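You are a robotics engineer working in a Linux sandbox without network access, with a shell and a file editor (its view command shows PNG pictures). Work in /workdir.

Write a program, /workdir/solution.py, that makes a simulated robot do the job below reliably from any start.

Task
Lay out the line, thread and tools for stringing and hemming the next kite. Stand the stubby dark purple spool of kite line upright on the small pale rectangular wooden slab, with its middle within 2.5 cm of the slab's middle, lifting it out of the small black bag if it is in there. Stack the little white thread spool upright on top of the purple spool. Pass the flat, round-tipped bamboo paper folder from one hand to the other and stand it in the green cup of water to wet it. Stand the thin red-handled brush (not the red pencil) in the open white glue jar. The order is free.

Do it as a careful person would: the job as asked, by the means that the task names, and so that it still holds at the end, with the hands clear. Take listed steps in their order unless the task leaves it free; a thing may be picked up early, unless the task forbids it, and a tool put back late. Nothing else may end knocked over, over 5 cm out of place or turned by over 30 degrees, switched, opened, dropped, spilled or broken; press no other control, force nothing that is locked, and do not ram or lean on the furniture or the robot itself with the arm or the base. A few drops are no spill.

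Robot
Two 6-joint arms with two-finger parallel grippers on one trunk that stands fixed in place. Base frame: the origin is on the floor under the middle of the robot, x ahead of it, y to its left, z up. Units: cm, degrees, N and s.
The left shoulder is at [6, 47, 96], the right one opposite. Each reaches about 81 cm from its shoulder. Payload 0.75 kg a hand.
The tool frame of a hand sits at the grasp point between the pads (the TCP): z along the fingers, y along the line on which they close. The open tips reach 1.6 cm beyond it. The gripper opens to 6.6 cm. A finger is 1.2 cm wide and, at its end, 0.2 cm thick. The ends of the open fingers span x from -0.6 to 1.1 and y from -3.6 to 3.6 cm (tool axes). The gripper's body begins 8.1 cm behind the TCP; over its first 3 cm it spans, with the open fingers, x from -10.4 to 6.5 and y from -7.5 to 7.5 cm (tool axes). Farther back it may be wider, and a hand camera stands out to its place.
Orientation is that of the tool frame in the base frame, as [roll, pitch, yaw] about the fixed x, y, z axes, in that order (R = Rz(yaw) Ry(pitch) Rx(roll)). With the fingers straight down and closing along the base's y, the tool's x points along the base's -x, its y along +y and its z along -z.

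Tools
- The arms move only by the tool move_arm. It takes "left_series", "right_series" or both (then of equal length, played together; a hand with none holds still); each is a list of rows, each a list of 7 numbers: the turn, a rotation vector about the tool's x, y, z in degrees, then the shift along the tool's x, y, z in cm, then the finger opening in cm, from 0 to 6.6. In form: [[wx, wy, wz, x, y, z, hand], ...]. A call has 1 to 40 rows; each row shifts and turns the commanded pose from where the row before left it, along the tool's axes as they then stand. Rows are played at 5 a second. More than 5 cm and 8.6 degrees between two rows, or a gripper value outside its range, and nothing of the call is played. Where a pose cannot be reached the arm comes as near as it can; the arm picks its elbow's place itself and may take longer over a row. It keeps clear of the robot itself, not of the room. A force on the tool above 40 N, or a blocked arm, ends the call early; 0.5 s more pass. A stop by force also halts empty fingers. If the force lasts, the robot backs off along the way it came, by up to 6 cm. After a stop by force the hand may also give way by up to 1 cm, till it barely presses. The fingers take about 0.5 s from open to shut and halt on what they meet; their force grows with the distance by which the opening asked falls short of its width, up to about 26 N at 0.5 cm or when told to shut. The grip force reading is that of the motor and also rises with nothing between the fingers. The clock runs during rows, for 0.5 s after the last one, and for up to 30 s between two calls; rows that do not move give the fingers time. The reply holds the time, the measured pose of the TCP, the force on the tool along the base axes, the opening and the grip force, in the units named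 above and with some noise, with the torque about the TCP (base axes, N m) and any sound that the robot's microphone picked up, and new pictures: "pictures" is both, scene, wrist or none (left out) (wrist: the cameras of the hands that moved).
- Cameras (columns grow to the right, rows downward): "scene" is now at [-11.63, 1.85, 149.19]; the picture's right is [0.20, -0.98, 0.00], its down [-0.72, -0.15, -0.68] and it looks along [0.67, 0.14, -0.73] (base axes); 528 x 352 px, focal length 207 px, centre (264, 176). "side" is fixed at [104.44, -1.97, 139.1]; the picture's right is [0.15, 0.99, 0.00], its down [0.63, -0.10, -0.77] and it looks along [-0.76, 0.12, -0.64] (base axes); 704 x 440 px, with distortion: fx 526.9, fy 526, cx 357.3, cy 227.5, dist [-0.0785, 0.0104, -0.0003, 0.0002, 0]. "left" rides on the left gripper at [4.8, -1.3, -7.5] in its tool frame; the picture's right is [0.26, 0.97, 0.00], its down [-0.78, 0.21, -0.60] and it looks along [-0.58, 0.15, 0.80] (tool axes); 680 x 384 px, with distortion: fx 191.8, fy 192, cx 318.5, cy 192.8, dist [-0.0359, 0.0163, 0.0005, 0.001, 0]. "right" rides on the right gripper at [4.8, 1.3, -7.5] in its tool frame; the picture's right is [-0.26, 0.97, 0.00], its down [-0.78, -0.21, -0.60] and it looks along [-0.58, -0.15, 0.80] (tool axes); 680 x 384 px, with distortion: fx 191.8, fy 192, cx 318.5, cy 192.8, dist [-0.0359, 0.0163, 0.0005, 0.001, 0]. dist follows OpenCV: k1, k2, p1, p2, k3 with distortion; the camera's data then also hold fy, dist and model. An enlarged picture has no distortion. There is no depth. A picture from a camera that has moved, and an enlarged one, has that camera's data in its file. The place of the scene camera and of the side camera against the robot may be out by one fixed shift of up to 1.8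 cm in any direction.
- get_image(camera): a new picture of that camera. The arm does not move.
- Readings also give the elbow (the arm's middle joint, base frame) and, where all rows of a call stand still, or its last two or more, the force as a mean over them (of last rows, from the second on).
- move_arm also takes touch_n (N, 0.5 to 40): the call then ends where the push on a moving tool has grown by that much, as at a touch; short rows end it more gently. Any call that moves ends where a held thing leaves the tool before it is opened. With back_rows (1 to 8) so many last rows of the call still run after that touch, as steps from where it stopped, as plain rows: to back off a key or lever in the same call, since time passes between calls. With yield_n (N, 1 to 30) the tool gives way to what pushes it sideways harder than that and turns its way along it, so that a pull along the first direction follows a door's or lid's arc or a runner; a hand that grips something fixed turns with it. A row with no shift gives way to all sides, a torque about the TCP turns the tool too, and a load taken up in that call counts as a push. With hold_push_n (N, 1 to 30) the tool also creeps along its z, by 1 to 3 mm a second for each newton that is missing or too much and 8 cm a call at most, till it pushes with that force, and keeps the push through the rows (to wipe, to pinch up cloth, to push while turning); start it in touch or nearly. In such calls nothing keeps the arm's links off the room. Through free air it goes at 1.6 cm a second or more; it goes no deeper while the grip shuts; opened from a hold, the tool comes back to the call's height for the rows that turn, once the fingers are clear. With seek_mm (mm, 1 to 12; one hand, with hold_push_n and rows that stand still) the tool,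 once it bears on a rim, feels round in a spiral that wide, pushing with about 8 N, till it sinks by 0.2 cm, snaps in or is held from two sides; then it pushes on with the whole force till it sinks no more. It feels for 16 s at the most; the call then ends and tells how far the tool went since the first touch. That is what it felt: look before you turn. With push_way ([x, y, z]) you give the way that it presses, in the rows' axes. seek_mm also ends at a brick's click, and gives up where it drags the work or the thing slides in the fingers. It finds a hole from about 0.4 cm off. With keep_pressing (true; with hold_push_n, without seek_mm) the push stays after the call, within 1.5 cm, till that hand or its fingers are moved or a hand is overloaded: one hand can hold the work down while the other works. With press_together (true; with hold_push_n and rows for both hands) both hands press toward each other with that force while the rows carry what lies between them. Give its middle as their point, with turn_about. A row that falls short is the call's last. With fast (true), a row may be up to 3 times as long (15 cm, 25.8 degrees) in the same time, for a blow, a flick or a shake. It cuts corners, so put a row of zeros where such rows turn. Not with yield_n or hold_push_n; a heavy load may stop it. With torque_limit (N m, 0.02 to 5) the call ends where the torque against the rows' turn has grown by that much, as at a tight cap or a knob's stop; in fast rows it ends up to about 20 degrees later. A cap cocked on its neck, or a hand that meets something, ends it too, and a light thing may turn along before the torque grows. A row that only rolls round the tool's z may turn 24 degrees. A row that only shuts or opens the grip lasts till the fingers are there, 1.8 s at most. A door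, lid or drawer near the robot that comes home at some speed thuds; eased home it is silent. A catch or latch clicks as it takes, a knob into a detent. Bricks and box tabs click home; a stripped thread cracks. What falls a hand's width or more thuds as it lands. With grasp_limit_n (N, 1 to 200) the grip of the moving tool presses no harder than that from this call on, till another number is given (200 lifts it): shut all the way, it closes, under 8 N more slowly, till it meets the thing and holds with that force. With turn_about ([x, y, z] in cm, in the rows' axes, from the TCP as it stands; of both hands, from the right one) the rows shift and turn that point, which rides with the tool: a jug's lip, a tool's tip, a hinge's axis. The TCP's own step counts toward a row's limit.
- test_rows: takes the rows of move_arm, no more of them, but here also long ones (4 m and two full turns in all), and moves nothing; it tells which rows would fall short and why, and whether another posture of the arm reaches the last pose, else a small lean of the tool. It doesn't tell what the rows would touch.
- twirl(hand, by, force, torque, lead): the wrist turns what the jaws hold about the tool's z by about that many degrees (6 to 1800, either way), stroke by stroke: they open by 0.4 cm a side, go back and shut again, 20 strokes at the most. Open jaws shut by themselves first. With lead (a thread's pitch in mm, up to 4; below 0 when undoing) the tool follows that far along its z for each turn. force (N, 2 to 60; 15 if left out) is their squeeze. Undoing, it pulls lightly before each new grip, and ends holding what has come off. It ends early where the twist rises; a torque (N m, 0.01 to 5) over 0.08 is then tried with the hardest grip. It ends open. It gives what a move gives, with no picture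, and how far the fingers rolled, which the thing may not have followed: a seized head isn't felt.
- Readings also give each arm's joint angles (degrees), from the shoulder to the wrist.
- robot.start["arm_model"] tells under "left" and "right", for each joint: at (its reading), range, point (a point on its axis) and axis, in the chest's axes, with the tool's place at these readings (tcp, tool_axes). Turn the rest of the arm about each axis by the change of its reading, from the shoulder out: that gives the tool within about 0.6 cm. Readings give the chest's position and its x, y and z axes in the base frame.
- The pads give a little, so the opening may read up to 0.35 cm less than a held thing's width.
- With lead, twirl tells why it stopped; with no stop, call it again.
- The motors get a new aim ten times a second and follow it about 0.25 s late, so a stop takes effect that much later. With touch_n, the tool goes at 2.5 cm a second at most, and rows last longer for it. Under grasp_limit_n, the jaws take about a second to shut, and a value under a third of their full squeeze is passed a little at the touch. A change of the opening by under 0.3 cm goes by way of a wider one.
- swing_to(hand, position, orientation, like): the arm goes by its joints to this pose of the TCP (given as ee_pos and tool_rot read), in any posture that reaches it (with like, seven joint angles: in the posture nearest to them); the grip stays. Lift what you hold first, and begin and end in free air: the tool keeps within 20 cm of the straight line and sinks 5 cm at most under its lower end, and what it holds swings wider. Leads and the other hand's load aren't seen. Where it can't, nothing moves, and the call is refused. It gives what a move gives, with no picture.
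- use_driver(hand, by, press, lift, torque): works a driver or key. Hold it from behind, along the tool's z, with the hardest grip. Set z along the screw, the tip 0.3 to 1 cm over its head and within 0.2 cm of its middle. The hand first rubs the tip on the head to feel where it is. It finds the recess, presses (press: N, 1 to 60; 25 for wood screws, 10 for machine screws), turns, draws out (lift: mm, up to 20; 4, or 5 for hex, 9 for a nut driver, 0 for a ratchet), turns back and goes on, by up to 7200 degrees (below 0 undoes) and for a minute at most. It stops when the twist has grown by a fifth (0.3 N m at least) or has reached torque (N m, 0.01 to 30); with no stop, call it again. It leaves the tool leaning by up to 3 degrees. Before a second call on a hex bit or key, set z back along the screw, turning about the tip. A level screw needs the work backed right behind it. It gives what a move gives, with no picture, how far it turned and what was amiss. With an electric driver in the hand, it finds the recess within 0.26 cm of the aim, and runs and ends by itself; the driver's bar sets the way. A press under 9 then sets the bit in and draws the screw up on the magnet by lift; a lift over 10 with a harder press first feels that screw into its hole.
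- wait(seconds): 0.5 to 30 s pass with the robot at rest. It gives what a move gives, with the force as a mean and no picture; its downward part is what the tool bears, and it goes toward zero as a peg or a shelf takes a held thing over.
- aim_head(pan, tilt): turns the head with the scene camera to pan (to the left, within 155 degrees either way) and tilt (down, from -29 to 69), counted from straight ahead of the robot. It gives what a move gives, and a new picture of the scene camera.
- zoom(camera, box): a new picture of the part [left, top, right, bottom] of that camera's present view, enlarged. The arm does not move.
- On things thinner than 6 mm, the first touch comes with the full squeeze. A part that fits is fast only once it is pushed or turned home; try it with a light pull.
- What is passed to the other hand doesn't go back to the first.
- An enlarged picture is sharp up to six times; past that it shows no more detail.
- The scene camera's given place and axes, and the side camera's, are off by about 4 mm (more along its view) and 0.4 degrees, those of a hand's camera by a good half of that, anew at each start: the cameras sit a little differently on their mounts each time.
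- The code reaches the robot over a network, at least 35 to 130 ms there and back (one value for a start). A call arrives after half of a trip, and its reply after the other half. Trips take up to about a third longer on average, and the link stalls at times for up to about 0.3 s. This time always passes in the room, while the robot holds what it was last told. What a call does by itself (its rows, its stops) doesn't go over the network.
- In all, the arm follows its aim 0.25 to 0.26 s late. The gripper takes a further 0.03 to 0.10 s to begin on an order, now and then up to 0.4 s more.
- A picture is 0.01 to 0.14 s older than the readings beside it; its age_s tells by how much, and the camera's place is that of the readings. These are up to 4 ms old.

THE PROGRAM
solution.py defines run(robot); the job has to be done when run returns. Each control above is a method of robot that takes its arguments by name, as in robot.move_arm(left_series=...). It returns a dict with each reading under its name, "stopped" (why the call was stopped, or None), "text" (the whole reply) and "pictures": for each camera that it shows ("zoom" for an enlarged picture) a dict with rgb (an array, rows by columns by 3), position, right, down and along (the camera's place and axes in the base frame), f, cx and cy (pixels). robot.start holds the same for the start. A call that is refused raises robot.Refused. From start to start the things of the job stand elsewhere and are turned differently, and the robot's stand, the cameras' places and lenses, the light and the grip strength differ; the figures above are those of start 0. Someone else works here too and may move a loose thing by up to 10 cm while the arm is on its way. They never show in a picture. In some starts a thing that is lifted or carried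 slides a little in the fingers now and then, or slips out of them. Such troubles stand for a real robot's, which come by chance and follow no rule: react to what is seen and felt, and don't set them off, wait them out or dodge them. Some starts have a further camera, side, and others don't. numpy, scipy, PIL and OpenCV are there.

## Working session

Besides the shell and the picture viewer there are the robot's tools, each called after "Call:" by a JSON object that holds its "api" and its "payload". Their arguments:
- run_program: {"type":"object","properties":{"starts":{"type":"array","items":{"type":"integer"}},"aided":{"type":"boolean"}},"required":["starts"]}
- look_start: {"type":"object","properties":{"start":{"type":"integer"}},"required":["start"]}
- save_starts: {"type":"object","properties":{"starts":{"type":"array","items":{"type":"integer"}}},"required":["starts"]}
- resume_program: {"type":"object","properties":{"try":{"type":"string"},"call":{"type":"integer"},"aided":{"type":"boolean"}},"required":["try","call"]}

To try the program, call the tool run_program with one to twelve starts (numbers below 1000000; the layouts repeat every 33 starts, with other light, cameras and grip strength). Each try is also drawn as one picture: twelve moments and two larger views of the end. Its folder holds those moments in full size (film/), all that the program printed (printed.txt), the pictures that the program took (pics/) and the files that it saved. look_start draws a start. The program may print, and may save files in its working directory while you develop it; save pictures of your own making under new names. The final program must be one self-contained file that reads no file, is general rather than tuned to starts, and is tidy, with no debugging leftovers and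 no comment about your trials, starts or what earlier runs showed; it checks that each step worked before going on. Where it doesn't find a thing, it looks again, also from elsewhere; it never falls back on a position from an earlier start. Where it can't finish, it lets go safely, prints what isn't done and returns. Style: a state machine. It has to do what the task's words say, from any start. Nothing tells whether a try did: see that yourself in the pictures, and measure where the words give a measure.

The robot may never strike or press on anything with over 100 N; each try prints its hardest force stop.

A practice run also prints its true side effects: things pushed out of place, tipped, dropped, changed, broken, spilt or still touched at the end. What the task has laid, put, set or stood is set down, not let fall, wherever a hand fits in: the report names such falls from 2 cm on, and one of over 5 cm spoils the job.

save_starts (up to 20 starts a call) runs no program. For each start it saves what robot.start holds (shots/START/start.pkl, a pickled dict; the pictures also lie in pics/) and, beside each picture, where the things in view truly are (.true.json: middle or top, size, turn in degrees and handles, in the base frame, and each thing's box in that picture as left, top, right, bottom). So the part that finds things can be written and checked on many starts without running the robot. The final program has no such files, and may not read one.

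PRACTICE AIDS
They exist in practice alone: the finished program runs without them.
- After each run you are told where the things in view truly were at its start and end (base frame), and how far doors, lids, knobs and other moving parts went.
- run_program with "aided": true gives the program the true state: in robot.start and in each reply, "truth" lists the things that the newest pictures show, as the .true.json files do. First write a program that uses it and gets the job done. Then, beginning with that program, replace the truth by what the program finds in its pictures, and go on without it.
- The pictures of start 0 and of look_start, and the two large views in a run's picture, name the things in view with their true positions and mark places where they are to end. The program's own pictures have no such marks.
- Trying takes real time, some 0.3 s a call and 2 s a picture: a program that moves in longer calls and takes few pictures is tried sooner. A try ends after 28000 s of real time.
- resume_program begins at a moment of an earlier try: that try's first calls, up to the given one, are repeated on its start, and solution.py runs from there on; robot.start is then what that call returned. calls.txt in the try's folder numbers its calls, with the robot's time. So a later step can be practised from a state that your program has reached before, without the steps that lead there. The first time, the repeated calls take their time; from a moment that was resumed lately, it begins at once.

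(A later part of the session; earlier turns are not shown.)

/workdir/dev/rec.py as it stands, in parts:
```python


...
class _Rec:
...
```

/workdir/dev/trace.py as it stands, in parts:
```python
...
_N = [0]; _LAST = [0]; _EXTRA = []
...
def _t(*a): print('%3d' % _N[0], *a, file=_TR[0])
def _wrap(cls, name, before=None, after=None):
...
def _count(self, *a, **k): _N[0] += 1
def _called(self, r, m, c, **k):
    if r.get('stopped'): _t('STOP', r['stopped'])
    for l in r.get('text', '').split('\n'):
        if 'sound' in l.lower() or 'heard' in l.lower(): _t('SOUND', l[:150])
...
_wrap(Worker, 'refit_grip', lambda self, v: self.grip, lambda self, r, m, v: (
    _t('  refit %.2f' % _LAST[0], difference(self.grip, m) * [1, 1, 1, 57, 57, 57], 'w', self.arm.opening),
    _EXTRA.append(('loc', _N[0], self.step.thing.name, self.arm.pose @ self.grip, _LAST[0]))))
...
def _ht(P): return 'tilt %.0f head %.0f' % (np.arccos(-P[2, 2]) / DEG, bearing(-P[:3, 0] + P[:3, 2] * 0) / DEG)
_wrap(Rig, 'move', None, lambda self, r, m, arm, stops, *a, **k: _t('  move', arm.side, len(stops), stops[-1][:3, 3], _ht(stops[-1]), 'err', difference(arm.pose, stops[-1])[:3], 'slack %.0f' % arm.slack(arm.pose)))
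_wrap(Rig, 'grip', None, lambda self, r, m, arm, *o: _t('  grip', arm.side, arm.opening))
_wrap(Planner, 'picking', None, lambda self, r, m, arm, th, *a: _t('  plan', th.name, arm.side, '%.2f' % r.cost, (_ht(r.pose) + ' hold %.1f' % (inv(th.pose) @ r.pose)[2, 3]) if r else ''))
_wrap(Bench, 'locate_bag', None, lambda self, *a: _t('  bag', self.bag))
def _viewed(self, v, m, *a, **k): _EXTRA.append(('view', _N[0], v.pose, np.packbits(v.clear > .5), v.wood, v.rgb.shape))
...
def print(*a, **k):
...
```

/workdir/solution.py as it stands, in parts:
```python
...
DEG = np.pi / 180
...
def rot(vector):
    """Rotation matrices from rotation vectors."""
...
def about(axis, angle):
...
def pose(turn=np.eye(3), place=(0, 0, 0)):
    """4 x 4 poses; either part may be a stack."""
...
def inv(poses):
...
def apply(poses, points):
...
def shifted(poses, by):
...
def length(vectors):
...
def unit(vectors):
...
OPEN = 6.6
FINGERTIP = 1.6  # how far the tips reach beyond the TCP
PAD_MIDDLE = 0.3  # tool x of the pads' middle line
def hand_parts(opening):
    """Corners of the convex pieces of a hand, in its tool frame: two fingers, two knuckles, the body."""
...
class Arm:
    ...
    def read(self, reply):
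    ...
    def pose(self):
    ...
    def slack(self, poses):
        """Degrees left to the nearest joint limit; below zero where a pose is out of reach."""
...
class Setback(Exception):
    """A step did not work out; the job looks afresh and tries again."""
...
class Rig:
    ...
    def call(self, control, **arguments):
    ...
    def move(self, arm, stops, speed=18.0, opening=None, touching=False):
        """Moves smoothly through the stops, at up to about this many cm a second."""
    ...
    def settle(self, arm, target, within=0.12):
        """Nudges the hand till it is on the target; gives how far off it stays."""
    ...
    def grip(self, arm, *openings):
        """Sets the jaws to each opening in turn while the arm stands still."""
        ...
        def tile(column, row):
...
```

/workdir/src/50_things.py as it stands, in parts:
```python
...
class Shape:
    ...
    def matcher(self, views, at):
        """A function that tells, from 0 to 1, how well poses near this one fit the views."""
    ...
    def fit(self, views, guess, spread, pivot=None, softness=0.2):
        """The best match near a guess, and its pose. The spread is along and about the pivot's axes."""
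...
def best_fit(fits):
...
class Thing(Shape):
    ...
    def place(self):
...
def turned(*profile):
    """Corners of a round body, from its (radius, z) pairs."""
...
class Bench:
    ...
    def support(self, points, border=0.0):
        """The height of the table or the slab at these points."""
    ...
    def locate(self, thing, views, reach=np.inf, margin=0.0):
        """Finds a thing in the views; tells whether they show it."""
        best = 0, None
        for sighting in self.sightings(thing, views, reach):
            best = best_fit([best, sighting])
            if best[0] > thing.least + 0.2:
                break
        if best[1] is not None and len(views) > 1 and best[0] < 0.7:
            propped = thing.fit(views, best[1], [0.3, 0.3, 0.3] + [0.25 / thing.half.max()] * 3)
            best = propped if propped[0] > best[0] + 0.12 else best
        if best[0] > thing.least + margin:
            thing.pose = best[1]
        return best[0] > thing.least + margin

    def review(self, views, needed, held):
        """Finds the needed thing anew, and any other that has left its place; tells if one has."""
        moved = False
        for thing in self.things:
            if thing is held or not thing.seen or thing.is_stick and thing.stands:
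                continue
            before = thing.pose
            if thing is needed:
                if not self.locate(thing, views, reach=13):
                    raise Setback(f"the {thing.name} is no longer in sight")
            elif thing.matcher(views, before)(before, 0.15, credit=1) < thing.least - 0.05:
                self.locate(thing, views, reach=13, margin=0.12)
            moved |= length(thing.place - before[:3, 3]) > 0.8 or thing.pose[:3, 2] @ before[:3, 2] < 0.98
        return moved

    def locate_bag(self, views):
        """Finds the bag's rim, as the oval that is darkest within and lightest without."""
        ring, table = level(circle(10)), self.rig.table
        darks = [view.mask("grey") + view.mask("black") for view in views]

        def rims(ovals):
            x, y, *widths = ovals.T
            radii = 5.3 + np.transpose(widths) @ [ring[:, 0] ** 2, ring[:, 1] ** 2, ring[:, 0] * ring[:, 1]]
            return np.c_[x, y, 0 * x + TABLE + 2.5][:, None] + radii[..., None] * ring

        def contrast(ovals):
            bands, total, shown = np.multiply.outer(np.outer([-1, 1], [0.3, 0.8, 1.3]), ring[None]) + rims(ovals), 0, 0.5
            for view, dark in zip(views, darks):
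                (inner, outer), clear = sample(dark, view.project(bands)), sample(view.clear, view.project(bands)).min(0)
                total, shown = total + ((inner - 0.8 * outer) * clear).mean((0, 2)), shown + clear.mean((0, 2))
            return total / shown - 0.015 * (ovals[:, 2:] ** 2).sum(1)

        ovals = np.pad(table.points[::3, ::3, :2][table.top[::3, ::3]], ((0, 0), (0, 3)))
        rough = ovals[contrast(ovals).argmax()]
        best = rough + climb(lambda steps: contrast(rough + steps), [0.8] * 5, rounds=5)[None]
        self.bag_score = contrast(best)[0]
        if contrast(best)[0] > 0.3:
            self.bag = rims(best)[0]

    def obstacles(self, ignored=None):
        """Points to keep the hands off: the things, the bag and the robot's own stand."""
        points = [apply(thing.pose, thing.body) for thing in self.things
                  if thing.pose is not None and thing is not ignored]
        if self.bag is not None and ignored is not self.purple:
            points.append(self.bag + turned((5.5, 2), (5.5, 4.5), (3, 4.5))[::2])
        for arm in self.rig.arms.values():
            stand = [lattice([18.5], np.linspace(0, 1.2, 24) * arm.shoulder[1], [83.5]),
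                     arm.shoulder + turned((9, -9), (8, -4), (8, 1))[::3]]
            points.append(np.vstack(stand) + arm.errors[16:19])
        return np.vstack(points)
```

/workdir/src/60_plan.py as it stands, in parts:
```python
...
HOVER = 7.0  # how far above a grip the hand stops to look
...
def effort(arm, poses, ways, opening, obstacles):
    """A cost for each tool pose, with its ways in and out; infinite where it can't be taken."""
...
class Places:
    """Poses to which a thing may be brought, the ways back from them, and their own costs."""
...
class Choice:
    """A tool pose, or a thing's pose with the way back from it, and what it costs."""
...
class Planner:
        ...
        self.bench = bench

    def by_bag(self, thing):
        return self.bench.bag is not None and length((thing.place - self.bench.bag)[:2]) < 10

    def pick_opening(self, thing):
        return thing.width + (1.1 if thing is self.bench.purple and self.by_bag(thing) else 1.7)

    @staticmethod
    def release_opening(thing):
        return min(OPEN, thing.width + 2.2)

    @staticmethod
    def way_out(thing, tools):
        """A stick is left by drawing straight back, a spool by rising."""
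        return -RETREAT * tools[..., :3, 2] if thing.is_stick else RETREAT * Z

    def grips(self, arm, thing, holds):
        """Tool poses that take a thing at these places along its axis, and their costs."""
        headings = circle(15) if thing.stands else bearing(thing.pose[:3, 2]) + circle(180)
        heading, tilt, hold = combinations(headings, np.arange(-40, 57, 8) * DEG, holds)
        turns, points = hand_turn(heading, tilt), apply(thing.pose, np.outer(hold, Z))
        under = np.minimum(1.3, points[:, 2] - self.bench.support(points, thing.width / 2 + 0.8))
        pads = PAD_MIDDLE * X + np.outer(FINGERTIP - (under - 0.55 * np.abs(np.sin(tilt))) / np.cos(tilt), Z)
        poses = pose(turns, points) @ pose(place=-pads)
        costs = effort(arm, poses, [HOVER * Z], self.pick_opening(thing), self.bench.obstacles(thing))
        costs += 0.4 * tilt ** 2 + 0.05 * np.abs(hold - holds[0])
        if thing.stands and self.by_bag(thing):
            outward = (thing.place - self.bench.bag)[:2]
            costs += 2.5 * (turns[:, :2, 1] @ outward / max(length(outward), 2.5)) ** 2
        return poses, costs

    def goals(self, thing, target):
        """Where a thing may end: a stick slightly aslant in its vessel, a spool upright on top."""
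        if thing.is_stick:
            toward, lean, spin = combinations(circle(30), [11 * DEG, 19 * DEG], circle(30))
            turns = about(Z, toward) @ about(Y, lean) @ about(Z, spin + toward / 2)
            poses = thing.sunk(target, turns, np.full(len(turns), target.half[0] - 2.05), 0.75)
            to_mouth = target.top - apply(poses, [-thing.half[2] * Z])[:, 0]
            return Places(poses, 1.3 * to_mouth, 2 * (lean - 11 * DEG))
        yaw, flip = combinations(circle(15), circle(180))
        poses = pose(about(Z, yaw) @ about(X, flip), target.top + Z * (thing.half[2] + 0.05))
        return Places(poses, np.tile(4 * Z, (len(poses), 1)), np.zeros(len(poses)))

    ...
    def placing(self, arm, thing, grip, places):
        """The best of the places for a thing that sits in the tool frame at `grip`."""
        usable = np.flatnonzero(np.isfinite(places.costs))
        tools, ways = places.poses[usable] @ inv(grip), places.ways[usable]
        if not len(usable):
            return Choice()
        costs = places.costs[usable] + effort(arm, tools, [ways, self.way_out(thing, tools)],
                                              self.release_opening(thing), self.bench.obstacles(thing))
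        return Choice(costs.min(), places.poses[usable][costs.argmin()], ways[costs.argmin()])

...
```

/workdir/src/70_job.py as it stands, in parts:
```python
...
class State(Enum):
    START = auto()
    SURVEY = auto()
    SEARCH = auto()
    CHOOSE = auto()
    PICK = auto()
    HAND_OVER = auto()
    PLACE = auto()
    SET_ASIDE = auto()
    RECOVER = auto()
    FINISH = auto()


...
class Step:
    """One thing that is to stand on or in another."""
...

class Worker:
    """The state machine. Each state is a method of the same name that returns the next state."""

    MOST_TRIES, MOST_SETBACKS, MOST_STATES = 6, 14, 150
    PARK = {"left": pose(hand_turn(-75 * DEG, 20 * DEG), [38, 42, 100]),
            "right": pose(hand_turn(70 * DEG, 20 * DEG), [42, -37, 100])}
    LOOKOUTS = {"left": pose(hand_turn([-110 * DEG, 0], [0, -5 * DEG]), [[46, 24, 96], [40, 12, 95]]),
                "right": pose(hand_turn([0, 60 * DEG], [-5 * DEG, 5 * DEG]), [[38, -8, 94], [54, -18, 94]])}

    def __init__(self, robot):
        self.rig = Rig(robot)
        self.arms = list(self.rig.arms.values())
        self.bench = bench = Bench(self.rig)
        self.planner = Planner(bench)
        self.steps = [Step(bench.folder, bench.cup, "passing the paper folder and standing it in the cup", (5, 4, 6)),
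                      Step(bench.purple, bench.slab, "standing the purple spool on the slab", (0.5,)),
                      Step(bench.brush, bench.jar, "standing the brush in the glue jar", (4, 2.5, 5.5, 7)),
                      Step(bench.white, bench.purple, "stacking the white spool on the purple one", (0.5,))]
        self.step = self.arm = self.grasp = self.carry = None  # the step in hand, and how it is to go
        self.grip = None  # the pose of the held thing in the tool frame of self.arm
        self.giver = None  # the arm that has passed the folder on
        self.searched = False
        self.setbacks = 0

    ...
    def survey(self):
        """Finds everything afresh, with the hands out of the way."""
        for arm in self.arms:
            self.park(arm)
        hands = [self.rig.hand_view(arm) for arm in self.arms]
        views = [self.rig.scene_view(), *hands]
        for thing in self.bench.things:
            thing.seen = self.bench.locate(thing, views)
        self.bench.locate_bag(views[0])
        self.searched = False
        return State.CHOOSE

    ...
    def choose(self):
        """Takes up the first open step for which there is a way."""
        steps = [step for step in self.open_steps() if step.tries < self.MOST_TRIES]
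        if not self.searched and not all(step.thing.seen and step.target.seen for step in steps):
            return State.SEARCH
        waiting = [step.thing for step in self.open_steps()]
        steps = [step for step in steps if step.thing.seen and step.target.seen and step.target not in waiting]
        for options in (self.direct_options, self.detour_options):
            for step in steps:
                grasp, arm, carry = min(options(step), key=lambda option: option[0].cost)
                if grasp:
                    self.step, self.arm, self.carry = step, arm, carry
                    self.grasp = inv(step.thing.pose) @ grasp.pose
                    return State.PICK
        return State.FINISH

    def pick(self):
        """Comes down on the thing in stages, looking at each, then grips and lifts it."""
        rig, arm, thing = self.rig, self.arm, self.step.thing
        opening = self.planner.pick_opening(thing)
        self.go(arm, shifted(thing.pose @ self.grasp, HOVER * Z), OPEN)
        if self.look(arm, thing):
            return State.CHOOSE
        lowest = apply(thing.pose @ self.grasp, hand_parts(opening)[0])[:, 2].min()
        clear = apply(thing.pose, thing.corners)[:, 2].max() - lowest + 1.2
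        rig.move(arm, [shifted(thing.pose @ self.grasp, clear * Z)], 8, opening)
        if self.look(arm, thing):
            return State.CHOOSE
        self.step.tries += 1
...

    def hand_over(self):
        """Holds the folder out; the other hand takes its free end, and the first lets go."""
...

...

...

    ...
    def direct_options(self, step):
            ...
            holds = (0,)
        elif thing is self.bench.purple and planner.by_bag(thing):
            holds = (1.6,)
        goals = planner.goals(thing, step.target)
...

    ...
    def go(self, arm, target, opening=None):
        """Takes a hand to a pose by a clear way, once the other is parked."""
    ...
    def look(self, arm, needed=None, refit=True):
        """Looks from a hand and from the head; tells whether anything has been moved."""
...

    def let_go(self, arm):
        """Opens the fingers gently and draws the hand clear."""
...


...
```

```bash
cd /workdir && python3 - <<'E'
def sub(p,*pairs):
    s=open(p).read()
    for a,b in pairs:
        assert s.count(a)==1,(p,a,s.count(a))
        s=s.replace(a,b)
    open(p,'w').write(s)
open('dev/sub.py','w').write('''def sub(p,*pairs):
    p='/workdir/'+p;s=open(p).read()
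    for a,b in pairs:
        if isinstance(a,tuple):
            assert s.count(a[0])==1,(p,a[0],s.count(a[0]))
            i=s.index(a[0]);j=s.index(a[1],i+1);s=s[:i]+b+s[j:]
        else:
            assert s.count(a)==1,(p,a,s.count(a))
            s=s.replace(a,b)
    open(p,'w').write(s)
''')
exec(open('dev/sub.py').read())
sub('src/50_things.py',("        self.bag_score = contrast(best)[0]\n",""),
("    def obstacles(self, ignored=None):",'''    def by_bag(self, thing):
        """Whether a spool stands in the bag or against it."""
        if self.bag is None or thing.is_stick or not thing.stands:
            return False
        return length((thing.place - self.bag.mean(0))[:2]) < 5 or self.bag_gap(thing.place) < thing.half[0] + 1

    def bag_gap(self, points):
        return length((points[..., None, :] - self.bag)[..., :2]).min(-1)

    def obstacles(self, ignored=None, with_bag=True):'''),
('''        if self.bag is not None and ignored is not self.purple:
            points.append(self.bag + turned((5.5, 2), (5.5, 4.5), (3, 4.5))[::2])''','''        if self.bag is not None and with_bag:
            points += [self.bag, self.bag + 2.5 * Z]'''),
('''            if thing is needed:
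                if not self.locate(thing, views, reach=13):
                    raise Setback(f"the {thing.name} is no longer in sight")
            elif thing.matcher(views, before)(before, 0.15, credit=1) < thing.least - 0.05:
                self.locate(thing, views, reach=13, margin=0.12)
''','''            gone = thing.matcher(views, before)(before, 0.15, credit=1) < thing.least - 0.05
            if thing is needed:
                if not self.locate(thing, views, reach=13 if gone else 3) and gone:
                    raise Setback(f"the {thing.name} is no longer in sight")
            elif gone:
                self.locate(thing, views, reach=13, margin=0.12)
'''))
sub('src/60_plan.py',(("    def by_bag(","    @staticmethod\n    def release_opening"),'''    def pick_opening(self, thing):
        return thing.width + (0.8 if self.bench.by_bag(thing) else 1.7)

'''),
(("        under = np.minimum(1.3","    def goals("),'''        by_bag = self.bench.by_bag(thing)
        under = np.minimum(0.6 if by_bag else 1.3, points[:, 2] - self.bench.support(points, thing.width / 2 + 0.8))
        pads = PAD_MIDDLE * X + np.outer(FINGERTIP - (under - 0.55 * np.abs(np.sin(tilt))) / np.cos(tilt), Z)
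        poses = pose(turns, points) @ pose(place=-pads)
        costs = effort(arm, poses, [HOVER * Z], self.pick_opening(thing), self.bench.obstacles(thing, not by_bag))
        costs += (0.2 if thing.is_stick else 1.2) * tilt ** 2 + 0.05 * np.abs(hold - holds[0])
        if by_bag:
            for finger in (-1, 1):
                costs += 3 / (self.bench.bag_gap(points + finger * turns[..., 1] * thing.half[0]) + 1)
        return poses, costs

'''),
("        return Places(poses, np.tile(4 * Z, (len(poses), 1)), np.zeros(len(poses)))","        return Places(poses, np.tile(3 * Z, (len(poses), 1)), np.zeros(len(poses)))"),
('''        return Choice(costs.min(), places''','''        sight = unit(tools[:, :3, 3] - self.bench.rig.head["position"])
        costs += 2.5 * np.maximum((tools[:, :3, 2] * sight)[:, :2].sum(1), 0) ** 2  # such a hand blocks the view
        return Choice(costs.min(), places'''))
sub('src/70_job.py',
(("        self.steps = [Step(bench.folder","        self.step = self.arm"),'''        self.steps = [Step(bench.brush, bench.jar, "standing the brush in the glue jar", (4, 2.5, 5.5, 7)),
                      Step(bench.folder, bench.cup, "passing the paper folder and standing it in the cup", (5, 4, 6)),
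                      Step(bench.purple, bench.slab, "standing the purple spool on the slab", (0.5,)),
                      Step(bench.white, bench.purple, "stacking the white spool on the purple one", (0.5,))]
'''),
("self.bench.locate_bag(views[0])","self.bench.locate_bag(views)"),
('''                    self.step, self.arm, self.carry = step, arm, carry
                    self.grasp = inv(step.thing.pose) @ grasp.pose
''','''                    self.step, self.arm, self.grasp, self.carry = step, arm, grasp.pose, carry
'''),
(("        opening = self.planner.pick_opening(thing)\n","    def hand_over"),'''        planned, opening, by_bag = thing.pose, self.planner.pick_opening(thing), self.bench.by_bag(thing)
        depth = apply(planned, thing.corners)[:, 2].max() - apply(self.grasp, hand_parts(opening)[0])[:, 2].min()

        def above(height):
            turn = rot(np.cross(planned[:3, 2], thing.pose[:3, 2]))
            return pose(turn, thing.place + height * Z) @ shifted(self.grasp, -planned[:3, 3])

        self.go(arm, above(HOVER), OPEN)
        if self.look(arm, thing):
            return State.CHOOSE
        rig.move(arm, [above(depth + (2.5 if by_bag else 1.2))], 8, opening)
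        if self.look(arm, thing):
            return State.CHOOSE
        self.step.tries += 1
        if by_bag:  # fingers that spread over the spool's top push the bag's wall aside
            rig.grip(arm, 1.5)
            rig.move(arm, [above(depth + 0.25)], 4)
            rig.settle(arm, above(depth + 0.25))
            rig.grip(arm, 2.5, 3.5, opening)
        rig.move(arm, [above(depth + 0.25), above(0)], 4, touching=thing.is_stick)
        rig.settle(arm, above(0), 0.25)
        rig.grip(arm, 0, 0)
        if not max(0.12, thing.width - 0.9) < arm.opening < thing.width + 0.4:
            raise Setback(f"the fingers missed the {thing.name}")
        self.grip = centred(inv(arm.pose) @ thing.pose)
        if by_bag:
            return State.UNBAG
        rig.move(arm, [shifted(arm.pose, 3 * Z)], 6)
        return self.carry

    def unbag(self):
        """Draws the spool off the bag's wall and lifts it, watching that the bag stays behind."""
        rig, arm, thing, bag = self.rig, self.arm, self.step.thing, self.bench.bag
        start, offsets = arm.pose, (thing.place - bag) * [1, 1, 0]
        away = unit((offsets / length(offsets)[:, None] ** 4).sum(0)) * np.clip(4.5 - length(offsets).min(), 0, 1.5)
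        rig.move(arm, [shifted(start, 0.7 * Z), shifted(start, away + 1.5 * Z), shifted(start, away + 8 * Z)], 4)
        self.look(arm)
        return self.carry

'''),
("    PICK = auto()\n","    PICK = auto()\n    UNBAG = auto()\n"),
('''        elif thing is self.bench.purple and planner.by_bag(thing):
            holds = (1.6,)''','''        elif self.bench.by_bag(thing):
            holds = (thing.half[2] - 0.3,)'''),
("class Worker:",'''def centred(grip):
    """A thing's pose in the tool frame, once the fingers have pushed its axis into their middle."""
    axis = grip[:3, 2]
    return pose(rot(np.cross(axis, unit(axis * [1, 0, 1]))) @ grip[:3, :3], grip[:3, 3] * [1, 0, 1])


class Worker:'''),
(("        best = 0, None\n        for swivel","    def let_go"),'''        best = thing.fit(views, tool @ self.grip, [0.2, 0.12, 0.2, 0.01, 0.015, 0.01], pads)
        for swivel in (0, -20, 20, -40, 40):
            guess = pads @ pose(about(Y, swivel * DEG)) @ inv(pads) @ tool @ self.grip
            match, at = thing.fit(views, guess, [0.4, 0.15, 0.4, 0.02, 0.1, 0.02], pads, 0.3)
            best = best_fit([best, (match - 0.12, at)])
            if best[0] > 0.45:
                break
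        if best[0] > 0.25:
            self.grip = inv(tool) @ best[1]

'''))
sub('dev/trace.py',
("_t('  bag', self.bag))","_t('  bag', None if self.bag is None else self.bag.mean(0)))"),
("def _called(self, r, m, c, **k):\n","""_TRUE = {}; _W = [None]; _FR = []; _BAG0 = []
_TN = dict(zip(['slab', 'cup', 'glue jar', 'purple spool', 'white spool', 'paper folder', 'brush'], ['dye sample board', 'rinse cup', 'glue jar', 'line spool', 'thread spool', 'bamboo paper folder', 'glue brush']))
def _true(th):
    if not _FR:
        ok = [t for t in _W[0].bench.things if t.seen and _TN[t.name] in _TRUE and length(t.place - _TRUE[_TN[t.name]]['centre']) < 3.5]
        _FR.append(np.polyfit([complex(*_TRUE[_TN[t.name]]['centre'][:2]) for t in ok], [complex(*t.place[:2]) for t in ok], 1))
    t = _TRUE[_TN[th.name]]; c = np.polyval(_FR[0], complex(*t['centre'][:2]))
    return np.array([c.real, c.imag, t['centre'][2]]), t
def _held():
    w = _W[0]
    if not _TRUE or w is None or not w.bench.slab.seen: return ''
    _true(w.bench.slab); b = _TRUE.get('small open bag'); o = ''
    if b:
        if not _BAG0: _BAG0.append(np.array(b['centre']))
        if length(b['centre'] - _BAG0[-1]) > .25: _BAG0.append(np.array(b['centre'])); o = ' BAG %s' % (b['centre'] - _BAG0[0])
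    if w.grip is None: return o
    th = w.step.thing; P = w.arm.pose @ w.grip; c, t = _true(th)
    a = (np.arcsin if th.is_stick else np.arccos)(min(1, abs(P[2, 2]))) / DEG
    return 'HELD %s %.0f/%d' % ((c - P[:3, 3]) @ w.arm.pose[:3, :3], a, t['tilt']) + o
_wrap(Worker, '__init__', lambda self, r: _W.__setitem__(0, self))
def _called(self, r, m, c, **k):
    for t in r.get('truth', []): _TRUE[t['name']] = t
"""),
("'slack %.0f' % arm.slack(arm.pose)))","'slack %.0f' % arm.slack(arm.pose), _held()))"),
("'w', self.arm.opening),","'w', self.arm.opening, _held()), _EXTRA.append(('refit', _N[0], self.step.thing.name, self.arm.pose, m, self.grip, _true(self.step.thing) if _TRUE else None)),"))
E
cat > dev/exp_bag.py <<'E'


_init = Worker.__init__
def _i2(self, r):
    _init(self, r); self.steps = self.steps[2:3]
Worker.__init__ = _i2
def _place(self):
    rig, arm = self.rig, self.arm
    def up(): return length(_TRUE['small open bag']['centre'] - _BAG0[0]) > 1 and _TRUE['small open bag']['centre'][2] > _BAG0[0][2] + .7
    if up():
        rig.move(arm, [shifted(arm.pose, 5 * Z)], 4); self.look(arm)
    if up():
        for _ in range(2): rig.call('move_arm', fast=True, right_series=[[0, 0, 0, 0, 0, d, 0] for d in (-4, 4, -4, 4, -4, 4, 0)])
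        _t('shaken', _held()); self.look(arm)
    print('bag', np.round(_TRUE['small open bag']['centre'] - _BAG0[0], 1), 'tilt %.0f' % (np.arccos(-arm.pose[2, 2]) / DEG))
    return State.FINISH
Worker.place = _place
Worker.finish = lambda self: None
E
cat > build.sh <<'E'
#!/bin/sh
# build.sh [final | experiment file]
cd /workdir
if [ "$1" = final ]; then cat src/*.py > solution.py; else cat src/*.py dev/trace.py $1 dev/rec.py > solution.py; fi
python3 -m py_compile solution.py && rm -rf __pycache__ && wc -l solution.py
E
./build.sh dev/exp_bag.py
```

```text
1647 solution.py
```

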